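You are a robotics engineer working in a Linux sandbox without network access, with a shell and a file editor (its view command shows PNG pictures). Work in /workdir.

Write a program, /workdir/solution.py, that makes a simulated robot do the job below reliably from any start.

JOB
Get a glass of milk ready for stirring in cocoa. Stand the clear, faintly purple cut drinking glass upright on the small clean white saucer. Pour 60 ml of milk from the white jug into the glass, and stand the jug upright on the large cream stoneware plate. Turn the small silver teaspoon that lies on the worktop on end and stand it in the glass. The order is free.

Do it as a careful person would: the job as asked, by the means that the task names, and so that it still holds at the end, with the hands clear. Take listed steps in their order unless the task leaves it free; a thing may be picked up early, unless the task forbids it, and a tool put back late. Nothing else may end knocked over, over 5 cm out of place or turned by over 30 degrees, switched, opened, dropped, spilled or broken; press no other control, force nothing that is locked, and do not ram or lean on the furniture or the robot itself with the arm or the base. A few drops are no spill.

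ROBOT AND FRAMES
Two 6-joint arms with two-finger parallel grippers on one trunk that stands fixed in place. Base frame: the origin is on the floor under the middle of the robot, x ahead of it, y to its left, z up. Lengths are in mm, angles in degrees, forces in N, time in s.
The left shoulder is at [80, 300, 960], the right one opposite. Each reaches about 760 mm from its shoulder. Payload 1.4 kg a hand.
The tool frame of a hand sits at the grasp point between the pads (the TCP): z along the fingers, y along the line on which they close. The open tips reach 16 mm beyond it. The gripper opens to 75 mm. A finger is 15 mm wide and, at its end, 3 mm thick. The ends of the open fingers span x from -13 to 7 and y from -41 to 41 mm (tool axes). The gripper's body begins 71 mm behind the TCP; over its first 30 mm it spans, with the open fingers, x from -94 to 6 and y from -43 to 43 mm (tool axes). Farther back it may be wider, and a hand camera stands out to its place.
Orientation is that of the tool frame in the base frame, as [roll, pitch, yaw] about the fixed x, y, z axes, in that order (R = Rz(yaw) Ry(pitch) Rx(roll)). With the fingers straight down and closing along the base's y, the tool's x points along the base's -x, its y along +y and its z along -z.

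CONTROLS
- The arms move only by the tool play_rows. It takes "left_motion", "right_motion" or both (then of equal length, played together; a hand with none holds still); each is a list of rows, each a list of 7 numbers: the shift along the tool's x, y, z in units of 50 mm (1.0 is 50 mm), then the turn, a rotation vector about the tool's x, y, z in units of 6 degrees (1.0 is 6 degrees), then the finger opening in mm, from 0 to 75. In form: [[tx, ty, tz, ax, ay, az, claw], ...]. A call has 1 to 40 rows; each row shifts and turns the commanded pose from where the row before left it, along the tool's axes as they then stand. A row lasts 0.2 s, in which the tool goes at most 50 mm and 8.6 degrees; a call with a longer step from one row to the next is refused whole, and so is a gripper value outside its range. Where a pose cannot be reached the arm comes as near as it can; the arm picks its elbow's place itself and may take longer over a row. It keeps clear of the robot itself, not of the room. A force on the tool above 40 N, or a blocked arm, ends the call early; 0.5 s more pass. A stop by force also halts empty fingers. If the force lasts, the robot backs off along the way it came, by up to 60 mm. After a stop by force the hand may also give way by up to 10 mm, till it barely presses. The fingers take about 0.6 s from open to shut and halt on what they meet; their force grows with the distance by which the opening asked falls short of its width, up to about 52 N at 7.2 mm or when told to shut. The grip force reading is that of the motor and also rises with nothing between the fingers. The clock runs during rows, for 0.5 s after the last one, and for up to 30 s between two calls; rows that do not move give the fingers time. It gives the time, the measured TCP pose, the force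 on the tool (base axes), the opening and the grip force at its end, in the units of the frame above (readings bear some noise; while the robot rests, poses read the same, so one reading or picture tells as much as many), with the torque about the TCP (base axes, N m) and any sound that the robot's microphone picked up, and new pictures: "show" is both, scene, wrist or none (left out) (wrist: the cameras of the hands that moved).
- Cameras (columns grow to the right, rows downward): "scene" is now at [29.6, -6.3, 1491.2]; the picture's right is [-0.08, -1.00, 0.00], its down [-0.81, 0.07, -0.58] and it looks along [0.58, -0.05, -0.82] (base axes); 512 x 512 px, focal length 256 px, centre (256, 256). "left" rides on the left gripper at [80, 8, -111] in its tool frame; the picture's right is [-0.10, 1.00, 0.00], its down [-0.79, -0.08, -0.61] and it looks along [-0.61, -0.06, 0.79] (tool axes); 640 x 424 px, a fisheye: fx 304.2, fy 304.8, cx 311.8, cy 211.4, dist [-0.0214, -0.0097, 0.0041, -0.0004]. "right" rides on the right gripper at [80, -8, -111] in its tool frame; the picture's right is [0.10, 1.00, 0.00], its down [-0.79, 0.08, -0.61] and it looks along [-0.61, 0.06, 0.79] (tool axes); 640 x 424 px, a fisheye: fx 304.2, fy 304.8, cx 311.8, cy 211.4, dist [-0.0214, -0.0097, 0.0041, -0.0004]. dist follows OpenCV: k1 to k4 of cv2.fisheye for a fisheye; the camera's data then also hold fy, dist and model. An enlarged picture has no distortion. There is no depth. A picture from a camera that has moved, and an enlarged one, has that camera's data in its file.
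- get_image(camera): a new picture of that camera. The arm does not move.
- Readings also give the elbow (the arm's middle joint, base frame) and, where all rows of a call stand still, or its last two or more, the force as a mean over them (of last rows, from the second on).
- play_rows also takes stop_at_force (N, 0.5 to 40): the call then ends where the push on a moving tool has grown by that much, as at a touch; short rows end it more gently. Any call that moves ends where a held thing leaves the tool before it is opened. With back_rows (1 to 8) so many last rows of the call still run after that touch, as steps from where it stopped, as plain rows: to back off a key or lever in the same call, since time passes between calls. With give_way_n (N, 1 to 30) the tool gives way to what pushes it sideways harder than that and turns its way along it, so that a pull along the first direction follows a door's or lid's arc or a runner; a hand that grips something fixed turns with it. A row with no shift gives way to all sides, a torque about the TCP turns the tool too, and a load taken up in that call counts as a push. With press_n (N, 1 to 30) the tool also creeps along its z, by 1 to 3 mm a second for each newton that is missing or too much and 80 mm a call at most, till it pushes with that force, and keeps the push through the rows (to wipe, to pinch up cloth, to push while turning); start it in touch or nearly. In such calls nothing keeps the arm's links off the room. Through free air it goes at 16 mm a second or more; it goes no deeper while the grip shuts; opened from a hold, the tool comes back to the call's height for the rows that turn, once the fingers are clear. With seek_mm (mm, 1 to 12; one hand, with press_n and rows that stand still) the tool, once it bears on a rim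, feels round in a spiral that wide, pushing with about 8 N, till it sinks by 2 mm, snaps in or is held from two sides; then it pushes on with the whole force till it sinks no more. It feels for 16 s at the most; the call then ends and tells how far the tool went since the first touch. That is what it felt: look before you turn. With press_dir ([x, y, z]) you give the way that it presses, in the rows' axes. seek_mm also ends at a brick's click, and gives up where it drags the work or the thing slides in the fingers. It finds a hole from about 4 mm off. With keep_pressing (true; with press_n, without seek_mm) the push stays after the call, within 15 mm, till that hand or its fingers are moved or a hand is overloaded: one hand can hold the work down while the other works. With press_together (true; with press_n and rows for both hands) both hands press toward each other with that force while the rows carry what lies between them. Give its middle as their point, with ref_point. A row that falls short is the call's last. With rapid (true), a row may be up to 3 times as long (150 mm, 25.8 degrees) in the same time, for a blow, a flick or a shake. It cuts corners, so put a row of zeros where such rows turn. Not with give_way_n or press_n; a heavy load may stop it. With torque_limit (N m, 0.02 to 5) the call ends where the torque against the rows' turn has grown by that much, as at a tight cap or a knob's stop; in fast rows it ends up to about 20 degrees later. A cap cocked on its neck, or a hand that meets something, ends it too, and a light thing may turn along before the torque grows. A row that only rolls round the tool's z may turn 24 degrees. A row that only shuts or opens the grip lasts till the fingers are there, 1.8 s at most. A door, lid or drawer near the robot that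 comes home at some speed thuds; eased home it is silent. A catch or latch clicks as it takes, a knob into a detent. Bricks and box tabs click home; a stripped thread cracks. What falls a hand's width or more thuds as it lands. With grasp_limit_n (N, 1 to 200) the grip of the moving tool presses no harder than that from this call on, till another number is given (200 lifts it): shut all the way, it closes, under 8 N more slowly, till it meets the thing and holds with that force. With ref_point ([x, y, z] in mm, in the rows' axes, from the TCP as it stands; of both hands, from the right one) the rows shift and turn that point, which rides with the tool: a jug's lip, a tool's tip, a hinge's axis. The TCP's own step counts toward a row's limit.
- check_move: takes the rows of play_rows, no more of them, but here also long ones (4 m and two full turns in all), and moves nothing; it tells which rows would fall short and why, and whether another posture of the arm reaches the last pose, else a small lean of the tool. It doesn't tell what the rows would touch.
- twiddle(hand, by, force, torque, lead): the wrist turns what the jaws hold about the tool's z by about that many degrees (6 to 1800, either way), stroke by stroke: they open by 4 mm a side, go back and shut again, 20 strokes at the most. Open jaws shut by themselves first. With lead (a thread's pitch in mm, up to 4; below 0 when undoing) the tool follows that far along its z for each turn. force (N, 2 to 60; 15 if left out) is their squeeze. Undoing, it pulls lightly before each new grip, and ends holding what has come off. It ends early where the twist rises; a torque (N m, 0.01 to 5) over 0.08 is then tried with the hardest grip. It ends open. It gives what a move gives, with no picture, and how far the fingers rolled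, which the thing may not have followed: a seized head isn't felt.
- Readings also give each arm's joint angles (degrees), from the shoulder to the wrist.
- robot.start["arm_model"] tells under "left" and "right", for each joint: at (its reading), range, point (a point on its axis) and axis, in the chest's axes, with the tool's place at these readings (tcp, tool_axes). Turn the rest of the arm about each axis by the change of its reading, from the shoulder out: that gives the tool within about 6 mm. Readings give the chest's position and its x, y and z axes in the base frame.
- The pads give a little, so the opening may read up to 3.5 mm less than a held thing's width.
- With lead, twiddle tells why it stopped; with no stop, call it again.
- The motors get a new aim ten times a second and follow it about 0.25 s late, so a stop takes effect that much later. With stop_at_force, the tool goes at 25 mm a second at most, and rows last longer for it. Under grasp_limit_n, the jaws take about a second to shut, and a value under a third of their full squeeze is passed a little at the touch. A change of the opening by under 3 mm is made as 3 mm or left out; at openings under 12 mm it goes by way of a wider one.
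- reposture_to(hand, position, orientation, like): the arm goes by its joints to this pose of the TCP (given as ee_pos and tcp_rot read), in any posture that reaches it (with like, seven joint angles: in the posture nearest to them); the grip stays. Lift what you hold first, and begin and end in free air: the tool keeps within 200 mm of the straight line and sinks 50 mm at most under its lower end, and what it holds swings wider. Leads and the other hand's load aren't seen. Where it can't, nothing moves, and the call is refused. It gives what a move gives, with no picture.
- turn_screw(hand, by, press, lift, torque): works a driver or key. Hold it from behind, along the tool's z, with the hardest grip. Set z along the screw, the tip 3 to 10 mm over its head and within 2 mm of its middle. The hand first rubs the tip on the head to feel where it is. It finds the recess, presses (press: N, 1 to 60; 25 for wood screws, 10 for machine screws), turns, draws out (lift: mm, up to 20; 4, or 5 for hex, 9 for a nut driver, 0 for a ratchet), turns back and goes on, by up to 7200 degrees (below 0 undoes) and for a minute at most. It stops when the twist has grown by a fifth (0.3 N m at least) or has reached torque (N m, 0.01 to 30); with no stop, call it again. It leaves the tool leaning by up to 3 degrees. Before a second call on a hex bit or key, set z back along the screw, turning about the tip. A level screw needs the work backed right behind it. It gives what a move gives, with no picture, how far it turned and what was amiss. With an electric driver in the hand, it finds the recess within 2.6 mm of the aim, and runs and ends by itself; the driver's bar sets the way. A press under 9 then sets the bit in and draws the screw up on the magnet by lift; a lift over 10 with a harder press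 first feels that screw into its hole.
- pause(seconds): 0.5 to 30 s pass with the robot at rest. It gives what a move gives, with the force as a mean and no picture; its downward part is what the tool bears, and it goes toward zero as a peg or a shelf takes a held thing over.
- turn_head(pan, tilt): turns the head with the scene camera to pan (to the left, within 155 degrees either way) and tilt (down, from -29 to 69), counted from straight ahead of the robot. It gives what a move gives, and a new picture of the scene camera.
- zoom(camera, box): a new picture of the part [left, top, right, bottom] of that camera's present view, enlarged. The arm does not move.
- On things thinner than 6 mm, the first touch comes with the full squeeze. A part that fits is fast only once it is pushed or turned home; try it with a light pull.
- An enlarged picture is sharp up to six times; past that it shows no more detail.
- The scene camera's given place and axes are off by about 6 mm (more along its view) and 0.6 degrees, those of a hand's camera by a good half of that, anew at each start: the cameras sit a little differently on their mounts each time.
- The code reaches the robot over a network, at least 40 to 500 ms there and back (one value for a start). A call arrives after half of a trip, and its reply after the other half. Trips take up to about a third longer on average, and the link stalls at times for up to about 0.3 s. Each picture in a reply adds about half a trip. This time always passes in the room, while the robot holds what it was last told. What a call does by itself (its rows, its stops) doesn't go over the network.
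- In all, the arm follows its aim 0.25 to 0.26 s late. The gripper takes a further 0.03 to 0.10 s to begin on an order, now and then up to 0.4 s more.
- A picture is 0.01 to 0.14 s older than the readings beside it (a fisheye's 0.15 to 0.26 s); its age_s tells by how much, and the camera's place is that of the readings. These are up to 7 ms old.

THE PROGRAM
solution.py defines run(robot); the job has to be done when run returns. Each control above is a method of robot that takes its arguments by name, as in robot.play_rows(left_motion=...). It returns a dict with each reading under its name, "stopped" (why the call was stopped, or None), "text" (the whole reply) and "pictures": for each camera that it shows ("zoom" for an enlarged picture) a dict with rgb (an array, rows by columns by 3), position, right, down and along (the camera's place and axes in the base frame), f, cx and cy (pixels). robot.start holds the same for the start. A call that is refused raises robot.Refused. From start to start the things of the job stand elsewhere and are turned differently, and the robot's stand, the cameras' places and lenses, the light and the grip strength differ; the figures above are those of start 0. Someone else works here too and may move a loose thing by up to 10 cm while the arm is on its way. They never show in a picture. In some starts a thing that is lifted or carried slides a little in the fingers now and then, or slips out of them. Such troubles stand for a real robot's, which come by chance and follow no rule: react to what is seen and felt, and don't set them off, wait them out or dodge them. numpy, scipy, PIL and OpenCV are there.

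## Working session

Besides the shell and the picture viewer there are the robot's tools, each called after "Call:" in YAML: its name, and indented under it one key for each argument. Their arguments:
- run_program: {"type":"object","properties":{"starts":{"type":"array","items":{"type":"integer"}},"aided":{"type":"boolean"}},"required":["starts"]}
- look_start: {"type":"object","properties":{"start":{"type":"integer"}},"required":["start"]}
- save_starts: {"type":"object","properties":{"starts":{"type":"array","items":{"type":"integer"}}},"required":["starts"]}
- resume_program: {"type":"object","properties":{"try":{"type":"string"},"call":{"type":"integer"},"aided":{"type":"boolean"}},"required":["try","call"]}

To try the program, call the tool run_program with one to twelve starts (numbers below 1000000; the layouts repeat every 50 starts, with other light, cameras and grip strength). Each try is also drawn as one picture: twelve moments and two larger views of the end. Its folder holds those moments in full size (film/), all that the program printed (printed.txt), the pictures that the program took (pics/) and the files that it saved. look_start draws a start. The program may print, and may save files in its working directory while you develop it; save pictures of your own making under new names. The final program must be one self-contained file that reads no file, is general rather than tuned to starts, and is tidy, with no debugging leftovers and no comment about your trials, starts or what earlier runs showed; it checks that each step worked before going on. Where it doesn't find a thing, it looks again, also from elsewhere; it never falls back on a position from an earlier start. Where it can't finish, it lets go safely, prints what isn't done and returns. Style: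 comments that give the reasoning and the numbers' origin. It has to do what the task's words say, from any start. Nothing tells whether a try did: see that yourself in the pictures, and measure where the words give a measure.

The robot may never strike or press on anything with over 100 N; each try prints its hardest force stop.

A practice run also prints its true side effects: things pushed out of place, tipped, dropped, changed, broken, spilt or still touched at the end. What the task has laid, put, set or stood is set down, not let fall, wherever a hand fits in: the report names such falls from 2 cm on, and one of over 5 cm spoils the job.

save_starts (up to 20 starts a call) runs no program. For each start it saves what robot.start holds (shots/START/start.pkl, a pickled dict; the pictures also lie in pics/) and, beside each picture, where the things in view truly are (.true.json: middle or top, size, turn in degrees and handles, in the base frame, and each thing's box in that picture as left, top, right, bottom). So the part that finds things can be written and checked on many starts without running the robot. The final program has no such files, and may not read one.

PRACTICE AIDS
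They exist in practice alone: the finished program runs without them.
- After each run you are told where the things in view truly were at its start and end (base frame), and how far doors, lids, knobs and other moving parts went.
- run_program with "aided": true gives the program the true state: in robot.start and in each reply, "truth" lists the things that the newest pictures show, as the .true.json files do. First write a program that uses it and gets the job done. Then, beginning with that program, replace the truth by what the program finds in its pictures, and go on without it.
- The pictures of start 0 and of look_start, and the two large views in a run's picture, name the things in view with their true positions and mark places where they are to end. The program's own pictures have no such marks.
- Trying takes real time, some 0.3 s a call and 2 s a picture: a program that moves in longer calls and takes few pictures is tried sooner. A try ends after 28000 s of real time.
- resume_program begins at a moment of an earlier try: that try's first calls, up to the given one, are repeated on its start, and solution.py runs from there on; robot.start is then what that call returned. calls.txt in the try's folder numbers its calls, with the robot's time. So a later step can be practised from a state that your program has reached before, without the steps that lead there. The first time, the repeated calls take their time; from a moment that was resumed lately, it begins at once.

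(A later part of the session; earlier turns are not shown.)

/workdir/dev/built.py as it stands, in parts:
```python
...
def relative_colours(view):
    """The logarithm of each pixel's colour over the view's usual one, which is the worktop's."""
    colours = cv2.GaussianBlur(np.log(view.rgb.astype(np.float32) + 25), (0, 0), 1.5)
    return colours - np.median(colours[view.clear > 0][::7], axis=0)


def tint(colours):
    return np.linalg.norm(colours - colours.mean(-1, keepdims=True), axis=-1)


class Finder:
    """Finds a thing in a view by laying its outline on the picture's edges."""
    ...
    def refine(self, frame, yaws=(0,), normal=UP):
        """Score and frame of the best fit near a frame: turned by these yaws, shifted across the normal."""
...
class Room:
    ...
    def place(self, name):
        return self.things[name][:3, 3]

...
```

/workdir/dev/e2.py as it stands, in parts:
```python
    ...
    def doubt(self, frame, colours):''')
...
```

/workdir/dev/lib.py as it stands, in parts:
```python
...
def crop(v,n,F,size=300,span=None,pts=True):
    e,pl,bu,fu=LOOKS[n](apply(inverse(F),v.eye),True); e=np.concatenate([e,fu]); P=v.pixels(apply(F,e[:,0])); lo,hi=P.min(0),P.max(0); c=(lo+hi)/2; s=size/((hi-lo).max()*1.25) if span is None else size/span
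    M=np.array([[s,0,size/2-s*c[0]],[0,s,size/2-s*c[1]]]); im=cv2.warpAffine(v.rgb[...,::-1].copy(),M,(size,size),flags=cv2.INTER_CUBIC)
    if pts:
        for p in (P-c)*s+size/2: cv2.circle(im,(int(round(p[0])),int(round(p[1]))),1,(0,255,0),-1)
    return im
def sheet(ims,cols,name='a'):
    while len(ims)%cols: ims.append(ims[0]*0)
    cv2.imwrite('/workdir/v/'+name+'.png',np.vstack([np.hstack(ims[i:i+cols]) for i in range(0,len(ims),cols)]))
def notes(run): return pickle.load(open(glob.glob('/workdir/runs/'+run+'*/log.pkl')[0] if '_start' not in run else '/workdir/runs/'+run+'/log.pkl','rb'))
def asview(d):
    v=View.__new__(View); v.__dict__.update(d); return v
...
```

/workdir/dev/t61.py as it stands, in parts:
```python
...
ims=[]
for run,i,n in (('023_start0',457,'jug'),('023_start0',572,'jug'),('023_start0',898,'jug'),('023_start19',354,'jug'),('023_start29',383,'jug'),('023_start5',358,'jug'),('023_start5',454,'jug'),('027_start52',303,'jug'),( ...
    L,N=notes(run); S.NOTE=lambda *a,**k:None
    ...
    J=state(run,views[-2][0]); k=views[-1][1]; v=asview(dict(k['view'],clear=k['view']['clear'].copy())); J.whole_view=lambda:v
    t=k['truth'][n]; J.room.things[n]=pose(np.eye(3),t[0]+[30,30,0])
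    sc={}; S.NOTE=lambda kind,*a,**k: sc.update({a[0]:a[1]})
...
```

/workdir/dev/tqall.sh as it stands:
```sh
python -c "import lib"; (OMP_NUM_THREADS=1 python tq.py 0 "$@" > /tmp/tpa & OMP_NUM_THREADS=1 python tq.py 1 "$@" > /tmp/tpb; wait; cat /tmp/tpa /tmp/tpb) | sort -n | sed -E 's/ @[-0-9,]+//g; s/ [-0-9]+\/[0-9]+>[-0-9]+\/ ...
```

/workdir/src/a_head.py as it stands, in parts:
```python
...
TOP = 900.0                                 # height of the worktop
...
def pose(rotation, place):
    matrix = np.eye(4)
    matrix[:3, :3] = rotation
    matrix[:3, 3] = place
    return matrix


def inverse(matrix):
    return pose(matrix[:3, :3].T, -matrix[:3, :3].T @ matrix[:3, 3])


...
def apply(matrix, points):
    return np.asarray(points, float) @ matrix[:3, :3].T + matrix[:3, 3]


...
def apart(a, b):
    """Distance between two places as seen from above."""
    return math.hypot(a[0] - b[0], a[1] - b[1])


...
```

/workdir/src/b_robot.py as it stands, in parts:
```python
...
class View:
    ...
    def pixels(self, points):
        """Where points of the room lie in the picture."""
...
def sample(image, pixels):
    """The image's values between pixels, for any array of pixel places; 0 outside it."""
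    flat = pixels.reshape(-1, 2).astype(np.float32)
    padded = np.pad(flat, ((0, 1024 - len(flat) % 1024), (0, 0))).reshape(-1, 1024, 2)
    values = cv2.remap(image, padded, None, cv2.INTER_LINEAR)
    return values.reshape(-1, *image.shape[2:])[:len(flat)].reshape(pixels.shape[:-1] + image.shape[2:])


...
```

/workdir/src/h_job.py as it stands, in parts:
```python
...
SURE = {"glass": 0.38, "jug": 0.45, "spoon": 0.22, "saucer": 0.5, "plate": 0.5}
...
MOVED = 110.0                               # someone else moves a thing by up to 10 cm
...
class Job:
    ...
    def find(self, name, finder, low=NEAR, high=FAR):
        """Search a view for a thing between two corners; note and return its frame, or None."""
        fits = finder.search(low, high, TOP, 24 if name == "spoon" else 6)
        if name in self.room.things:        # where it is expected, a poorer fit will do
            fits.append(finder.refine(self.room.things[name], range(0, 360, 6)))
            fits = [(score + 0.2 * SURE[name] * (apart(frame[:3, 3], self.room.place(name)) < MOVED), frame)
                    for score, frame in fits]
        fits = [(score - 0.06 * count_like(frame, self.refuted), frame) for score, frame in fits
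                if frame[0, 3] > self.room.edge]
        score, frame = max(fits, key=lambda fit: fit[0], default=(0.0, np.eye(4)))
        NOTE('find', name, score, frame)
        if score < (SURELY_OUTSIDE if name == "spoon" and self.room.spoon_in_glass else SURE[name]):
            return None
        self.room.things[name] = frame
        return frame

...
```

```bash
cd /workdir/dev; python - <<'E'
s=open('t61.py').read()
import re
a=s.index("for run,i,n in ("); b=s.index("):\n",a)
s=s[:a]+"for run,i,n in (('027_start52',303,'jug'),('027_start4',197,'glass'),('026_start16',199,'glass'),('027_start52',213,'jug')"+s[b:]
open('t61.py','w').write(s)
E
timeout 500 python t61.py; cat lib.py
```

```text
027_start52 303 jug 0.60 mid err [ 4. -5. -6.] dish err [-3.  0.] yaw err 4 tilt 12 true 8 off 130
027_start4 197 glass 0.39 mid err [-4.  0.  0.] dish err [-1.  1.] yaw err -91 tilt 0 true 0 off 3
026_start16 199 glass 0.69 mid err [10.  1. -2.] dish err [9. 3.] yaw err 94 tilt 0 true 3 off 3
027_start52 213 jug 0.76 mid err [-3. -0.  0.] dish err [-3.  0.] yaw err -0 tilt 0 true 0 off 47
import sys,pickle,glob,time,types,numpy as np,cv2
src=''.join(open(f).read() for f in sorted(glob.glob('/workdir/src/[a-z]_*.py')))
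import os
if open('/workdir/dev/built.py').read()!=src: open('/tmp/b%d'%os.getpid(),'w').write(src); os.system('cp /tmp/b%d /workdir/dev/.b%d; mv /workdir/dev/.b%d /workdir/dev/built.py'%((os.getpid(),)*3))
import built as S
from built import *
np.set_printoptions(precision=2,suppress=True,linewidth=170)
class Replay:
    def __init__(s,L): s.L=L; s.start=L[0][2]
def load(run):
    return pickle.load(open('/workdir/runs/'+run+'/log.pkl','rb'))
def truth(r,name):
    for t in r.get('truth',[]):
        if t['name']==name: return t
def setup(run):
    L=load(run); b=Body(Replay(L)); c,b.head_error=pickle.load(open('/workdir/runs/'+run+'/cal.pkl','rb'))
    for h,a in b.arms.items(): a.offset,a.bend,a.mount,a.base=c[h]
    b.head_picture=[r for n,k,r in L if n=='turn_head'][0]['pictures']['scene']
    d=pickle.load(open('/workdir/runs/'+run+'/scene.pkl','rb'))
    hv=View(dict(rgb=d['rgb'],f=d['focal'][0],cx=d['centre'][0]+.5,cy=d['centre'][1]+.5),camera_pose(b.head_picture)@b.head_error)
    T={}
    for n,k,r in L:
        for t in r.get('truth',[]): T.setdefault(t['name'],t)
    G={}
    for k,n in dict(glass='drinking glass',saucer='saucer',jug='milk jug',plate='large stoneware plate',spoon='teaspoon').items():
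        t=T[n]; c=np.array(t['centre'][:2]+[900.]); y=t['yaw']
        if k=='jug': c=c-20*level(y); y=wrap(y+180)
        G[k]=(c,y)
    return L,b,hv,G
RUNS=['014_start23']+['015_start%d'%i for i in (2,4,7,8,11,18,24,28,36,38)]
def crop(v,n,F,size=300,span=None,pts=True):
    e,pl,bu,fu=LOOKS[n](apply(inverse(F),v.eye),True); e=np.concatenate([e,fu]); P=v.pixels(apply(F,e[:,0])); lo,hi=P.min(0),P.max(0); c=(lo+hi)/2; s=size/((hi-lo).max()*1.25) if span is None else size/span
    M=np.array([[s,0,size/2-s*c[0]],[0,s,size/2-s*c[1]]]); im=cv2.warpAffine(v.rgb[...,::-1].copy(),M,(size,size),flags=cv2.INTER_CUBIC)
    if pts:
        for p in (P-c)*s+size/2: cv2.circle(im,(int(round(p[0])),int(round(p[1]))),1,(0,255,0),-1)
    return im
def sheet(ims,cols,name='a'):
    while len(ims)%cols: ims.append(ims[0]*0)
    cv2.imwrite('/workdir/v/'+name+'.png',np.vstack([np.hstack(ims[i:i+cols]) for i in range(0,len(ims),cols)]))
def notes(run): return pickle.load(open(glob.glob('/workdir/runs/'+run+'*/log.pkl')[0] if '_start' not in run else '/workdir/runs/'+run+'/log.pkl','rb'))
def asview(d):
    v=View.__new__(View); v.__dict__.update(d); return v
def overlay(v,n,F,col=(0,255,0),im=None):
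    im=v.rgb[...,::-1].copy() if im is None else im
    e,pl,bu,fu=LOOKS[n](apply(inverse(F),v.eye),True); e=np.concatenate([e,fu])
    for p in v.pixels(apply(F,e[:,0])): cv2.circle(im,(int(round(p[0])),int(round(p[1]))),1,col,-1)
    return im
def state(run,idx):
    """Job with the room as surveyed from the logged views up to call idx (last two views)."""
    L,N=notes(run); S.NOTE=lambda *a,**k:None
    J=Job.__new__(Job); J.room=Room(); J.arms={h:Arm(h,L[0][2]) for h in SIDE}; J.plan=Planner(J.arms,J.room); J.milk=0; J.dry_pours=0; J.spoon_taken=False; J.refuted=[]; J.held=None
    for i,kind,a,k in N:
        if kind=='cal':
            for h,m in J.arms.items(): m.offset,m.bend,m.mount,m.base=k[h]; m.goal=PARK[h]
    k=[k for i,kind,a,k in N if kind=='view' and i<=idx][-1]
    v=asview(dict(k['view'],clear=k['view']['clear'].copy())); J.whole_view=lambda:v; J.look_around=lambda n:False; J.survey(); J.truth=k['truth']
    return J
```

```bash
cd /workdir/runs; for d in 026_* 027_*; do echo -n "$d: "; grep 'find glass' $d/notes.txt | awk '{printf "%s ", $5}'; echo -n " | jug "; grep 'find jug' $d/notes.txt | awk '{printf "%s ", $5}'; echo; done | cut -c1-200
```

```text
026_start1: 0.69 0.68 0.79 0.69 0.78 0.71 0.83  | jug 0.92 1.01 1.01 0.91 0.91 0.90 0.91 
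026_start11: 0.60 0.66 0.66  | jug 0.77 0.83 0.88 
026_start13: 0.65 0.76 0.45 0.47 0.71 0.71  | jug 0.93 1.01 0.89 0.89 0.88 0.89 
026_start16: 0.65 0.73 0.78 0.52 0.75 0.69  | jug 0.79 0.76 0.86 0.82 0.83 0.82 
026_start20: 0.66 0.71 0.81 0.68 0.67 0.78 0.61  | jug 0.82 0.92 0.89 0.92 0.91 0.91 0.92 
026_start25: 0.67 0.75 0.84 0.67 0.71 0.78  | jug 0.84 0.97 0.97 0.80 0.81 0.80 
026_start28: 0.65 0.71 0.74 0.69 0.69 0.75 0.81  | jug 0.88 0.88 0.87 0.88 0.88 0.87 0.88 
026_start32: 0.69 0.76 0.77 0.76 0.76 0.61 0.61 0.63 0.61 0.67 0.68  | jug 0.92 1.00 0.89 0.86 0.85 0.92 0.92 0.93 0.93 0.92 0.92 
026_start36: 0.69 0.69 0.52 0.51 0.67 0.75  | jug 0.85 0.95 0.87 0.87 0.87 0.87 
026_start37: 0.63 0.75 0.78 0.63 0.71 0.78  | jug 0.88 0.83 0.91 0.85 0.86 0.85 
026_start79: 0.62 0.70 0.70 0.70 0.68 0.59 0.69 0.74 0.76  | jug 0.91 0.97 0.74 0.74 0.71 0.72 0.73 0.73 0.74 
026_start9: 0.80 0.89 0.88 0.89 0.86 0.68 0.81 0.83 0.83 0.82 0.83 0.68 0.69 0.77 0.81  | jug 0.94 0.98 0.84 0.84 0.84 0.84 0.84 0.84 0.84 0.86 0.82 0.87 0.87 0.88 0.88 
027_start11: 0.57 0.69 0.68 0.60 0.71 0.09 0.70 0.08 0.65 0.08 0.70 0.08 0.70 0.08 0.70 0.08  | jug 0.77 0.84 1.02 1.02 1.01 1.00 0.98 0.98 1.00 0.99 
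027_start12: 0.64 0.65 0.82 0.82 0.82 0.82 0.62 0.70 0.79  | jug 0.86 0.96 1.02 0.80 0.80 0.83 0.76 0.86 0.86 
027_start15: 0.70 0.77 0.80 0.67 0.76 0.66  | jug 0.83 0.91 0.92 0.87 0.87 0.87 
027_start21: 0.65 0.74 0.70 0.57 0.60 0.63 0.64  | jug 0.81 1.01 1.02 0.93 0.92 0.93 0.93 
027_start22: 0.69 0.76 0.81 0.62 0.76 0.49  | jug 0.87 0.91 0.90 0.91 0.91 0.91 
027_start23: 0.68 0.82 0.63 0.63 0.63 0.70 0.72 0.60  | jug 0.88 0.97 0.99 0.85 0.84 0.85 0.85 0.84 
027_start26: 0.66 0.73 0.35 0.31 -0.02 0.30 -0.15 0.42 0.63 0.73 0.51 0.50 0.68 0.63  | jug 0.85 0.94 0.94 0.89 0.92 0.88 0.88 0.87 0.88 
027_start34: 0.54 0.62 0.57 0.42 0.64 0.08 0.64 0.08 0.64 0.08 0.64 0.70 0.08 0.70 0.08 0.69 0.08 0.70 0.08 0.70 0.08 0.70 0.08  | jug 0.93 1.03 1.03 1.02 1.02 1.02 1.02 1.02 1.02 1.04 1.03 1.04 1.03 
027_start35: 0.73 0.79 0.63 0.63 0.79 0.65  | jug 0.92 1.01 0.86 0.86 0.86 0.86 
027_start4: 0.65 0.82 0.65 0.66 0.80 0.38  | jug 0.95 1.04 0.86 0.86 0.86 0.86 
027_start52: 0.68 0.75 0.76 0.75 0.75 0.75 0.75 0.83 0.61 0.60 0.61 0.61 0.61  | jug 0.87 1.02 1.00 1.02 0.97 0.97 0.80 0.80 0.51 0.57 0.50 0.44 0.00 0.00 0.00 0.31 0.18 0.36 0.32 0.00 0.00 0.00 0.26 
027_start9: 0.81 0.90 0.89 0.88 0.87 0.67 0.66 0.79 0.80  | jug 0.93 0.99 0.85 0.84 0.85 0.85 0.86 0.85 0.86 
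```

```bash
cd /workdir/dev; (time bash tqall.sh 0) 2>&1 | tail -32 | cut -c1-160
```

```text
9 0 -2/1 jL[12.2] jR[6.4]P gL[3.8] POUR[1.3 g0.0] sL[8.4] sL[1.3]t0 gL[3.0] OK 11s
10 0 2/-1 jR[6.0]P gL[3.6] POUR[1.5 g0.0] sL[7.5] sL[2.0]t12 gL[3.7] OK 10s
11 0 -1/0 jR[7.0]P gR[2.7] POUR[1.4 g0.0] sL[7.4] sL[1.8]t0 gR[3.0] OK 13s
12 0 1/3 gL[3.6] POUR[0.8 g3.0] sL[1.0]t0 gL[3.0] OK 1s
13 0 -1/3 gL[3.1] POUR[0.8 g0.9] sL[5.5] sL[1.1]t12 gL[3.1] OK 7s
14 0 -4/1 jR[3.7] gL[2.4] POUR[0.7 g0.0] sL[7.9] sL[1.3]t0 gL[3.0] OK 14s
15 0 -0/0 jL[6.0] gL[2.6] POUR[0.8 g0.0] sL[1.2]t0 gL[3.1] OK 7s
16 0 2/-5 jR[6.1]P gL[3.7] POUR[0.8 g0.0] sL[1.2]t0 gL[3.0] OK 4s
17 0 5/4 jR[7.2] gL[4.1] POUR[1.3 g1.0] sL[5.5] sL[0.6]t0 gL[3.0] OK 11s
18 0 -0/-1 jL[6.5] gL[4.1] POUR[1.0 g1.0] sL[1.5]t12 gL[3.0] OK 5s
19 0 1/-2 jR[7.7]P gL[3.9] POUR[1.5 g0.0] sL[10.2] sL[7.6] sL[2.1]t22 gL[3.1] OK 7s
20 0 0/-0 gL[3.2] POUR[0.9 g0.0] sL[7.3] sL[0.7]t0 gR[3.0] OK 8s
21 0 1/-2 jL[4.9] gL[2.7] POUR[0.8 g0.0] gL[3.1] FAIL no next step is within reach
22 0 -0/0 jR[7.5]P gL[2.6] POUR[0.8 g0.0] sL[0.8]t0 gL[3.1] OK 6s
23 0 1/-0 gL[2.2] POUR[0.8 g0.0] sL[5.3] sL[1.0]t0 gL[3.1] OK 8s
24 0 -0/2 jR[5.9]P gR[5.2] POUR[1.3 g0.0] sL[10.2] sR[2.0]t32 gR[3.0] OK 7s
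25 0 -0/3 jR[3.7] gL[2.3] POUR[0.7 g0.0] sL[2.7]t0 gL[3.0] OK 4s
26 0 3/-5 jL[8.0] gL[3.4] POUR[0.7 g1.0] sL[1.1]t0 gL[3.1] OK 5s
28 0 -0/-1 jR[6.2]P gL[3.8] POUR[1.7 g0.0] sL[1.7]t0 gL[3.1] OK 4s
32 0 -4/1 jR[13.2] jR[8.1]P gL[4.2] POUR[1.3 g0.0] sL[19.2] sL[8.4] sL[3.9]t22 gL[3.0] OK 11s
34 0 -2/5 jR[4.5] gL[3.3] POUR[1.3 g0.0] sL[7.1] sL[1.3]t12 gR[3.1] OK 10s
35 0 -2/3 gL[3.4] POUR[1.2 g3.0] sL[12.1] sL[3.7]t0 gR[3.3] OK 8s
36 0 -3/-4 gL[3.2] POUR[1.5 g3.0] sL[5.4] sL[1.1]t12 gL[3.0] OK 8s
37 0 5/-0 jR[6.6]P gL[3.7] POUR[0.8 g0.0] sL[2.3]t32 gL[3.1] OK 4s
39 0 -3/-1 jL[11.5] jR[6.1]P gL[3.5] POUR[1.5 g0.0] sL[6.0] sL[1.9]t22 gL[3.7] OK 20s
52 0 -6/-4 jR[16.6]P gL[4.0] POUR[1.5 g0.0] sL[12.0] sL[4.3]t22 gL[3.0] OK 5s
58 0 4/-3 jR[13.8] jR[8.4]P gL[3.6] POUR[1.5 g0.0] sL[6.9] sL[1.9]t22 gL[5.0] OK 8s
79 0 1/-4 jL[10.9] jR[5.9]P gL[3.9] POUR[1.3 g0.0] sL[0.6]t0 gL[3.1] OK 8s

real	3m19.563s
user	6m5.145s
sys	0m3.129s
```

```bash
cd /workdir/runs; grep -E 'find|==|TROUBLE' 027_start21/notes.txt | head -30 | cut -c1-130; echo; grep -E 'find glass|==|TROUBLE' 027_start26/notes.txt | cut -c1-130; echo; tail -12 027_start4/notes.txt | cut -c1-130; cat ../dev/tqall.sh
```

```text
26 t57 find glass 0.65 [594. 195. 900.] err [-1.   0.7  0. ]  
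26 t57 find jug 0.81 [528. -69. 900.] err [3.6 0.2 0. ] -0 
26 t57 find plate 0.91 [ 529. -329.  900.] err [-1.3  1.3  0. ]  
26 t57 find saucer 0.96 [593.  71. 900.] err [-2.   0.7  0. ]  
26 t57 find spoon 0.04 [680. 542. 900.] err [274.2 263.    0. ] 90 
26 t57 == look_around
27 t74 find spoon 0.46 [409. 280. 900.] err [3.4 0.4 0. ] 4 
28 t79 == shift jug left 5.0 [ 455. -105.  900.]
54 t118 find glass 0.74 [594. 195. 900.] err [-1.   0.7  0. ]  
54 t118 find jug 1.01 [ 455. -107.  900.] err [ 0.8 -0.8  0. ] -1 
54 t118 find plate 1.00 [ 529. -329.  900.] err [-1.3  1.3  0. ]  
54 t118 find saucer 1.06 [593.  71. 900.] err [-2.   0.7  0. ]  
54 t118 find spoon 0.55 [407. 281. 900.] err [0.8 1.4 0. ] 0 
54 t118 == shift glass left 2.7 [447.  22. 900.]
77 t154 find glass 0.70 [447.  22. 900.] err [-0.9  0.7  0. ]  
77 t154 find jug 1.02 [ 455. -107.  900.] err [ 0.8 -0.8  0. ] -1 
77 t154 find plate 1.00 [ 529. -329.  900.] err [-1.3  1.3  0. ]  
77 t154 find saucer 1.05 [593.  71. 900.] err [-2.   0.7  0. ]  
77 t154 find spoon 0.57 [407. 281. 900.] err [0.8 1.4 0. ] 0 
77 t154 == pour jug right 0.0 [495. -84. 925.]
150 t259 find glass 0.57 [442.  22. 900.] err [-5.8  0.5  0. ]  
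150 t259 find jug 0.93 [ 528. -328.  908.] err [ 0.3 -1.2  0. ] -2 
150 t259 find plate 1.01 [ 529. -329.  900.] err [-1.  1.  0.]  
150 t259 find saucer 1.05 [593.  71. 900.] err [-1.7  0.7  0. ]  
150 t259 find spoon 0.57 [407. 281. 900.] err [0.8 1.4 0. ] 0 
150 t259 == shift spoon left 5.9 [455. 201. 900.]
172 t303 find glass 0.60 [446.  22. 900.] err [-2.2  0.8  0. ]  
172 t303 find jug 0.92 [ 528. -328.  908.] err [ 0.3 -1.2  0. ] -1 
172 t303 find plate 1.01 [ 529. -329.  900.] err [-1.  1.  0.]  
172 t303 find saucer 1.05 [593.  71. 900.] err [-2.   0.7  0. ]  

26 t68 find glass 0.66 [565. 309. 900.] err [0.3 1.  0. ]  
26 t68 == shift jug left 7.9 [558.   0. 900.]
51 t136 find glass 0.73 [565. 309. 900.] err [0.3 1.  0. ]  
51 t136 == shift glass left 3.4 [441.  66. 900.]
61 t163 TROUBLE the move was stopped: stopped in row 4 (left hand): the held thing left the tool; the comm
61 t163 == recover
68 t172 find glass 0.35 [489. 223. 900.] err [2.  1.3 0. ]  
68 t172 == look_around
69 t185 find glass 0.31 [488. 221. 900.] err [ 0.8 -0.5  0. ]  
69 t185 find glass -0.02 [ 597. -229.  900.] err [ 109.6 -451.3    0. ]  
70 t189 find glass 0.30 [492. 224. 900.] err [5.1 2.  0. ]  
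70 t189 find glass -0.15 [532.  53. 900.] err [  44.6 -169.2    0. ]  
71 t192 find glass 0.42 [489. 224. 900.] err [2.  2.2 0. ]  
72 t197 == shift jug right 6.1 [ 528. -229.  908.]
94 t234 find glass 0.63 [489. 223. 900.] err [2.  0.9 0. ]  
94 t234 == shift glass left 3.3 [445.  22. 900.]
118 t283 find glass 0.73 [440.  23. 900.] err [-1.8  0.3  0. ]  
118 t283 == pour jug right 0.0 [487. -83. 925.]
188 t412 find glass 0.51 [439.  25. 900.] err [-2.6  1.8  0. ]  
188 t412 == stand_spoon spoon left 1.2 [445.  20. 932.]
193 t434 TROUBLE the spoon is not in the fingers
193 t434 == recover
200 t442 find glass 0.50 [439.  25. 900.] err [-2.6  2.4  0. ]  
200 t442 == stand_spoon spoon left 1.8 [445.  21. 932.]
223 t494 find glass 0.68 [440.  25. 900.] err [-2.1  2.5  0. ]  
223 t494 == shift glass left 3.0 [596. 169. 906.]
248 t544 find glass 0.63 [591. 167. 906.] err [-1.6 -1.   0. ]  

182 t345 leg 67.5 [ 1.7 -1.   1.8]
183 t346 leg 67.5 [ 2.9 -0.3  5. ]
184 t348 leg 67.5 [0.3 0.1 3.1]
185 t350 leg 67.5 [-0.4  1.7  5.3]
188 t352 confirm saucer 0.66 [659. 167. 899.] err [-1.5  0.1 -0.7]  moved [ 0.8 -0.3] rival 0.66
190 t355 at set glass left [ 2.8 -0.6 -3.2] 0.8 w 67.5
197 t364 find glass 0.38 [656. 166. 906.] err [-3.9 -0.   0. ]  
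197 t364 find jug 0.86 [ 523. -227.  908.] err [-0.3 -0.9  0. ] -0 
197 t364 find plate 1.02 [ 527. -228.  900.] err [-3.2  2.4  0. ]  
197 t364 find saucer 1.07 [657. 167. 900.] err [-2.6 -0.   0. ]  
197 t364 find spoon 0.19 [ 636. -114.  900.] err [  13.  -309.5   -9. ] 134 TILT 64 
197 t364 end real 2420 cpu 88
python -c "import lib"; (OMP_NUM_THREADS=1 python tq.py 0 "$@" > /tmp/tpa & OMP_NUM_THREADS=1 python tq.py 1 "$@" > /tmp/tpb; wait; cat /tmp/tpa /tmp/tpb) | sort -n | sed -E 's/ @[-0-9,]+//g; s/ [-0-9]+\/[0-9]+>[-0-9]+\/[0-9]+//g' | cut -c1-170
```

```bash
cd /workdir/dev; cat > t62.py <<'E'
from lib import *
ims=[]
for run,i in (('027_start4',197),('027_start26',68),('027_start22',999),('026_start13',150)):
    L,N=notes(run); S.NOTE=lambda *a,**k:None
    j,k=[(j,k) for j,kind,a,k in N if kind=='view' and j<=i][-1]
    v=asview(dict(k['view'],clear=k['view']['clear'].copy())); t=k['truth']['glass']
    f=Finder(v,'glass',np.array([550,0,TOP])); col=relative_colours(v)
    sc,F=f.refine(pose(np.eye(3),t[0]))
    e,pl,bu,_=f.look(apply(inverse(F),v.eye),True)
    fl=sample(f.fine,v.pixels(apply(F,pl))); bz=sample(f.fine,v.pixels(apply(F,bu)))
    print(run,j,'score %.2f doubt %.2f'%(sc,f.doubt(F,col)),'plain edgy %.2f busy %.2f'%(fl[:,2].mean(),bz[:,2].mean()), 'tint %.2f'%tint(sample(col,v.pixels(apply(F,e[:,0])))).mean(),'std %.2f'%sample(col,v.pixels(apply(F,pl))).std(0).mean())
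    ims.append(crop(v,'glass',F,span=170))
sheet(ims,4)
E
python t62.py
```

```text
027_start4 197 score 0.31 doubt 0.00 plain edgy 0.27 busy 0.66 tint 0.08 std 0.03
027_start26 68 score 0.57 doubt 0.22 plain edgy 0.35 busy 0.76 tint 0.06 std 0.21
027_start22 205 score 0.42 doubt 0.00 plain edgy 0.32 busy 0.72 tint 0.07 std 0.07
026_start13 144 score 0.39 doubt 0.01 plain edgy 0.27 busy 0.36 tint 0.04 std 0.07
```

View /workdir/v/a.png

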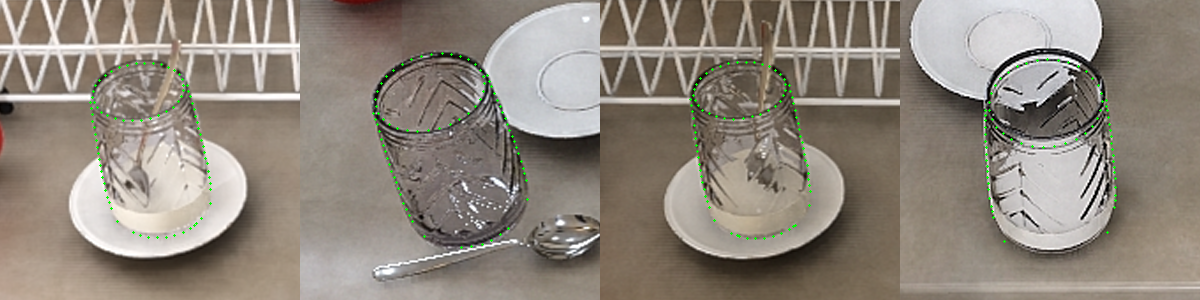

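```bash
cd /workdir/dev; cat > t63.py <<'E'
from lib import *
out=[]
for d in sorted(glob.glob('/workdir/runs/02[67]_*')):
    run=d.split('/')[-1]
    try: L,N=notes(run)
    except Exception as e: continue
    S.NOTE=lambda *a,**k:None
    views=[(j,k) for j,kind,a,k in N if kind=='view']
    k=views[1][1]; v=asview(dict(k['view'],clear=k['view']['clear'].copy())); T=k['truth']
    r=[]
    for n,dish in (('glass','saucer'),('jug','plate')):
        f=Finder(v,n,np.array([550,0,TOP])); col=relative_colours(v)
        sc,F=f.refine(pose(np.eye(3),T[dish][0]+[0,0,6]),range(0,360,6)); r.append(sc)
    out.append(r); print(run,np.round(r,2),end='; ')
print(np.max(out,0))
E
python t63.py
```

```text
026_start1 [0.01 0.05]; 026_start11 [0.01 0.07]; 026_start13 [0.02 0.07]; 026_start16 [0.02 0.  ]; 026_start20 [-0.01  0.07]; 026_start25 [0.03 0.05]; 026_start28 [0.   0.04]; 026_start32 [0.01 0.06]; 026_start36 [0.01 0.06]; 026_start37 [0.04 0.06]; 026_start79 [0.02 0.07]; 026_start9 [0.01 0.07]; 027_start11 [0.01 0.07]; 027_start12 [0.02 0.06]; 027_start15 [0.01 0.07]; 027_start21 [0.01 0.07]; 027_start22 [0.04 0.05]; 027_start23 [0.03 0.07]; 027_start26 [0.03 0.05]; 027_start34 [0.01 0.06]; 027_start35 [-0.01  0.07]; 027_start4 [-0.    0.05]; 027_start52 [0.02 0.06]; 027_start9 [0.01 0.07]; [0.04 0.07]
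```

```bash
cd /workdir/dev; python - <<'E'
p='/workdir/src/h_job.py'; s=open(p).read()
a='''        if name in self.room.things:        # where it is expected, a poorer fit will do
            fits.append(finder.refine(self.room.things[name], range(0, 360, 6)))
            fits = [(score + 0.2 * SURE[name] * (apart(frame[:3, 3], self.room.place(name)) < MOVED), frame)
                    for score, frame in fits]
'''
b='''        if name in self.room.things:        # near where it is expected a poorer fit will do, the more so right there
            fits.append(finder.refine(self.room.things[name], range(0, 360, 6)))
            fits = [(score + 0.2 * SURE[name] * np.less(apart(frame[:3, 3], self.room.place(name)), [12, MOVED]).sum(),
                     frame) for score, frame in fits]
'''
assert a in s; open(p,'w').write(s.replace(a,b))
E
sed -i 's/t\[0\]+\[30,30,0\]/t[0]+[3,3,0]/' t61.py; python t61.py; bash mk.sh; cp -r /workdir/src /tmp/src_v7
```

```text
027_start52 303 jug 0.62 mid err [ 1. -3. -3.] dish err [-3.  0.] yaw err 1 tilt 9 true 8 off 129
027_start4 197 glass 0.46 mid err [-4.  0.  0.] dish err [-1.  1.] yaw err -91 tilt 0 true 0 off 3
026_start16 199 glass 0.77 mid err [10.  1. -2.] dish err [9. 4.] yaw err 94 tilt 0 true 3 off 3
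027_start52 213 jug 0.89 mid err [-3. -1.  0.] dish err [-3.  0.] yaw err -0 tilt 0 true 0 off 46
2062 solution.py
```

```bash
cd /workdir/runs; tail -32 026_start16/notes.txt | grep -v leg | cut -c1-140
```

```text
153 t270 find glass 0.52 [399.  69. 900.] err [4.3 1.5 0. ]  
153 t270 find jug 0.82 [ 492. -246.  908.] err [ 9.1 -8.2  0. ] -1 
153 t270 find plate 0.71 [ 485. -235.  900.] err [ 4.6 -4.5  0. ]  
153 t270 find saucer 0.95 [560. 148. 900.] err [11.3  2.7  0. ]  
153 t270 find spoon 0.50 [360. 230. 900.] err [10.5  0.8  0. ] 4 
153 t270 == stand_spoon spoon left 1.2 [406.  67. 932.]
155 t282 confirm spoon 0.49 [352. 228. 898.] err [ 3.  -1.5 -1.7] 2 moved [-7.5 -2.3] rival 0.49
157 t285 at grip spoon left [-0.1  1.  -3.6] 0.4 w 32.2
158 t287 gripped 8.0 18.0
164 t298 confirm glass 0.21 [395.  65. 898.] err [-0.4 -1.9 -2. ]  moved [-4.8 -3.4] rival 0.21
173 t310 find glass 0.75 [399.  68. 900.] err [4.  1.2 0. ]  
173 t310 find jug 0.83 [ 492. -246.  908.] err [ 9.1 -8.2  0. ] -1 
173 t310 find plate 0.71 [ 485. -236.  900.] err [ 4.6 -4.8  0. ]  
173 t310 find saucer 0.97 [561. 149. 900.] err [12.3  3.7  0. ]  
173 t310 find spoon 0.22 [ 601. -130.  900.] err [ 237.8 -207.2   -5. ] 101 TILT 75 
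173 t310 == shift glass left 3.0 [561. 149. 906.]
175 t326 confirm glass 0.51 [397.  68. 899.] err [ 1.8  0.6 -0.6]  moved [-2.2 -0.7] rival 0.51
177 t328 confirm glass 0.51 [398.  69. 899.] err [ 3.3  2.2 -0.9]  moved [-0.2  1.7] rival 0.51
183 t334 at grip glass left [-0.  -0.1  0.3] 0.2 w 75.0
184 t335 gripped 67.6 88.0
190 t342 confirm saucer 0.64 [561. 146. 899.] err [11.8  1.1 -1.2]  moved [-0.5 -2.6] rival 0.64
192 t345 at set glass left [0.1 0.5 0.6] 0.2 w 67.6
199 t354 find glass 0.69 [561. 147. 906.] err [9.5 1.1 0. ]  
199 t354 find jug 0.82 [ 492. -246.  908.] err [ 9.1 -8.2  0. ] -0 
199 t354 find plate 0.71 [ 485. -236.  900.] err [ 4.6 -4.8  0. ]  
199 t354 find saucer 0.98 [559. 149. 900.] err [9.2 3.8 0. ]  
199 t354 find spoon 0.04 [632. 655. 900.] err [124.2 490.2 -10. ] 138 TILT 67 
199 t354 end real 2300 cpu 92
```

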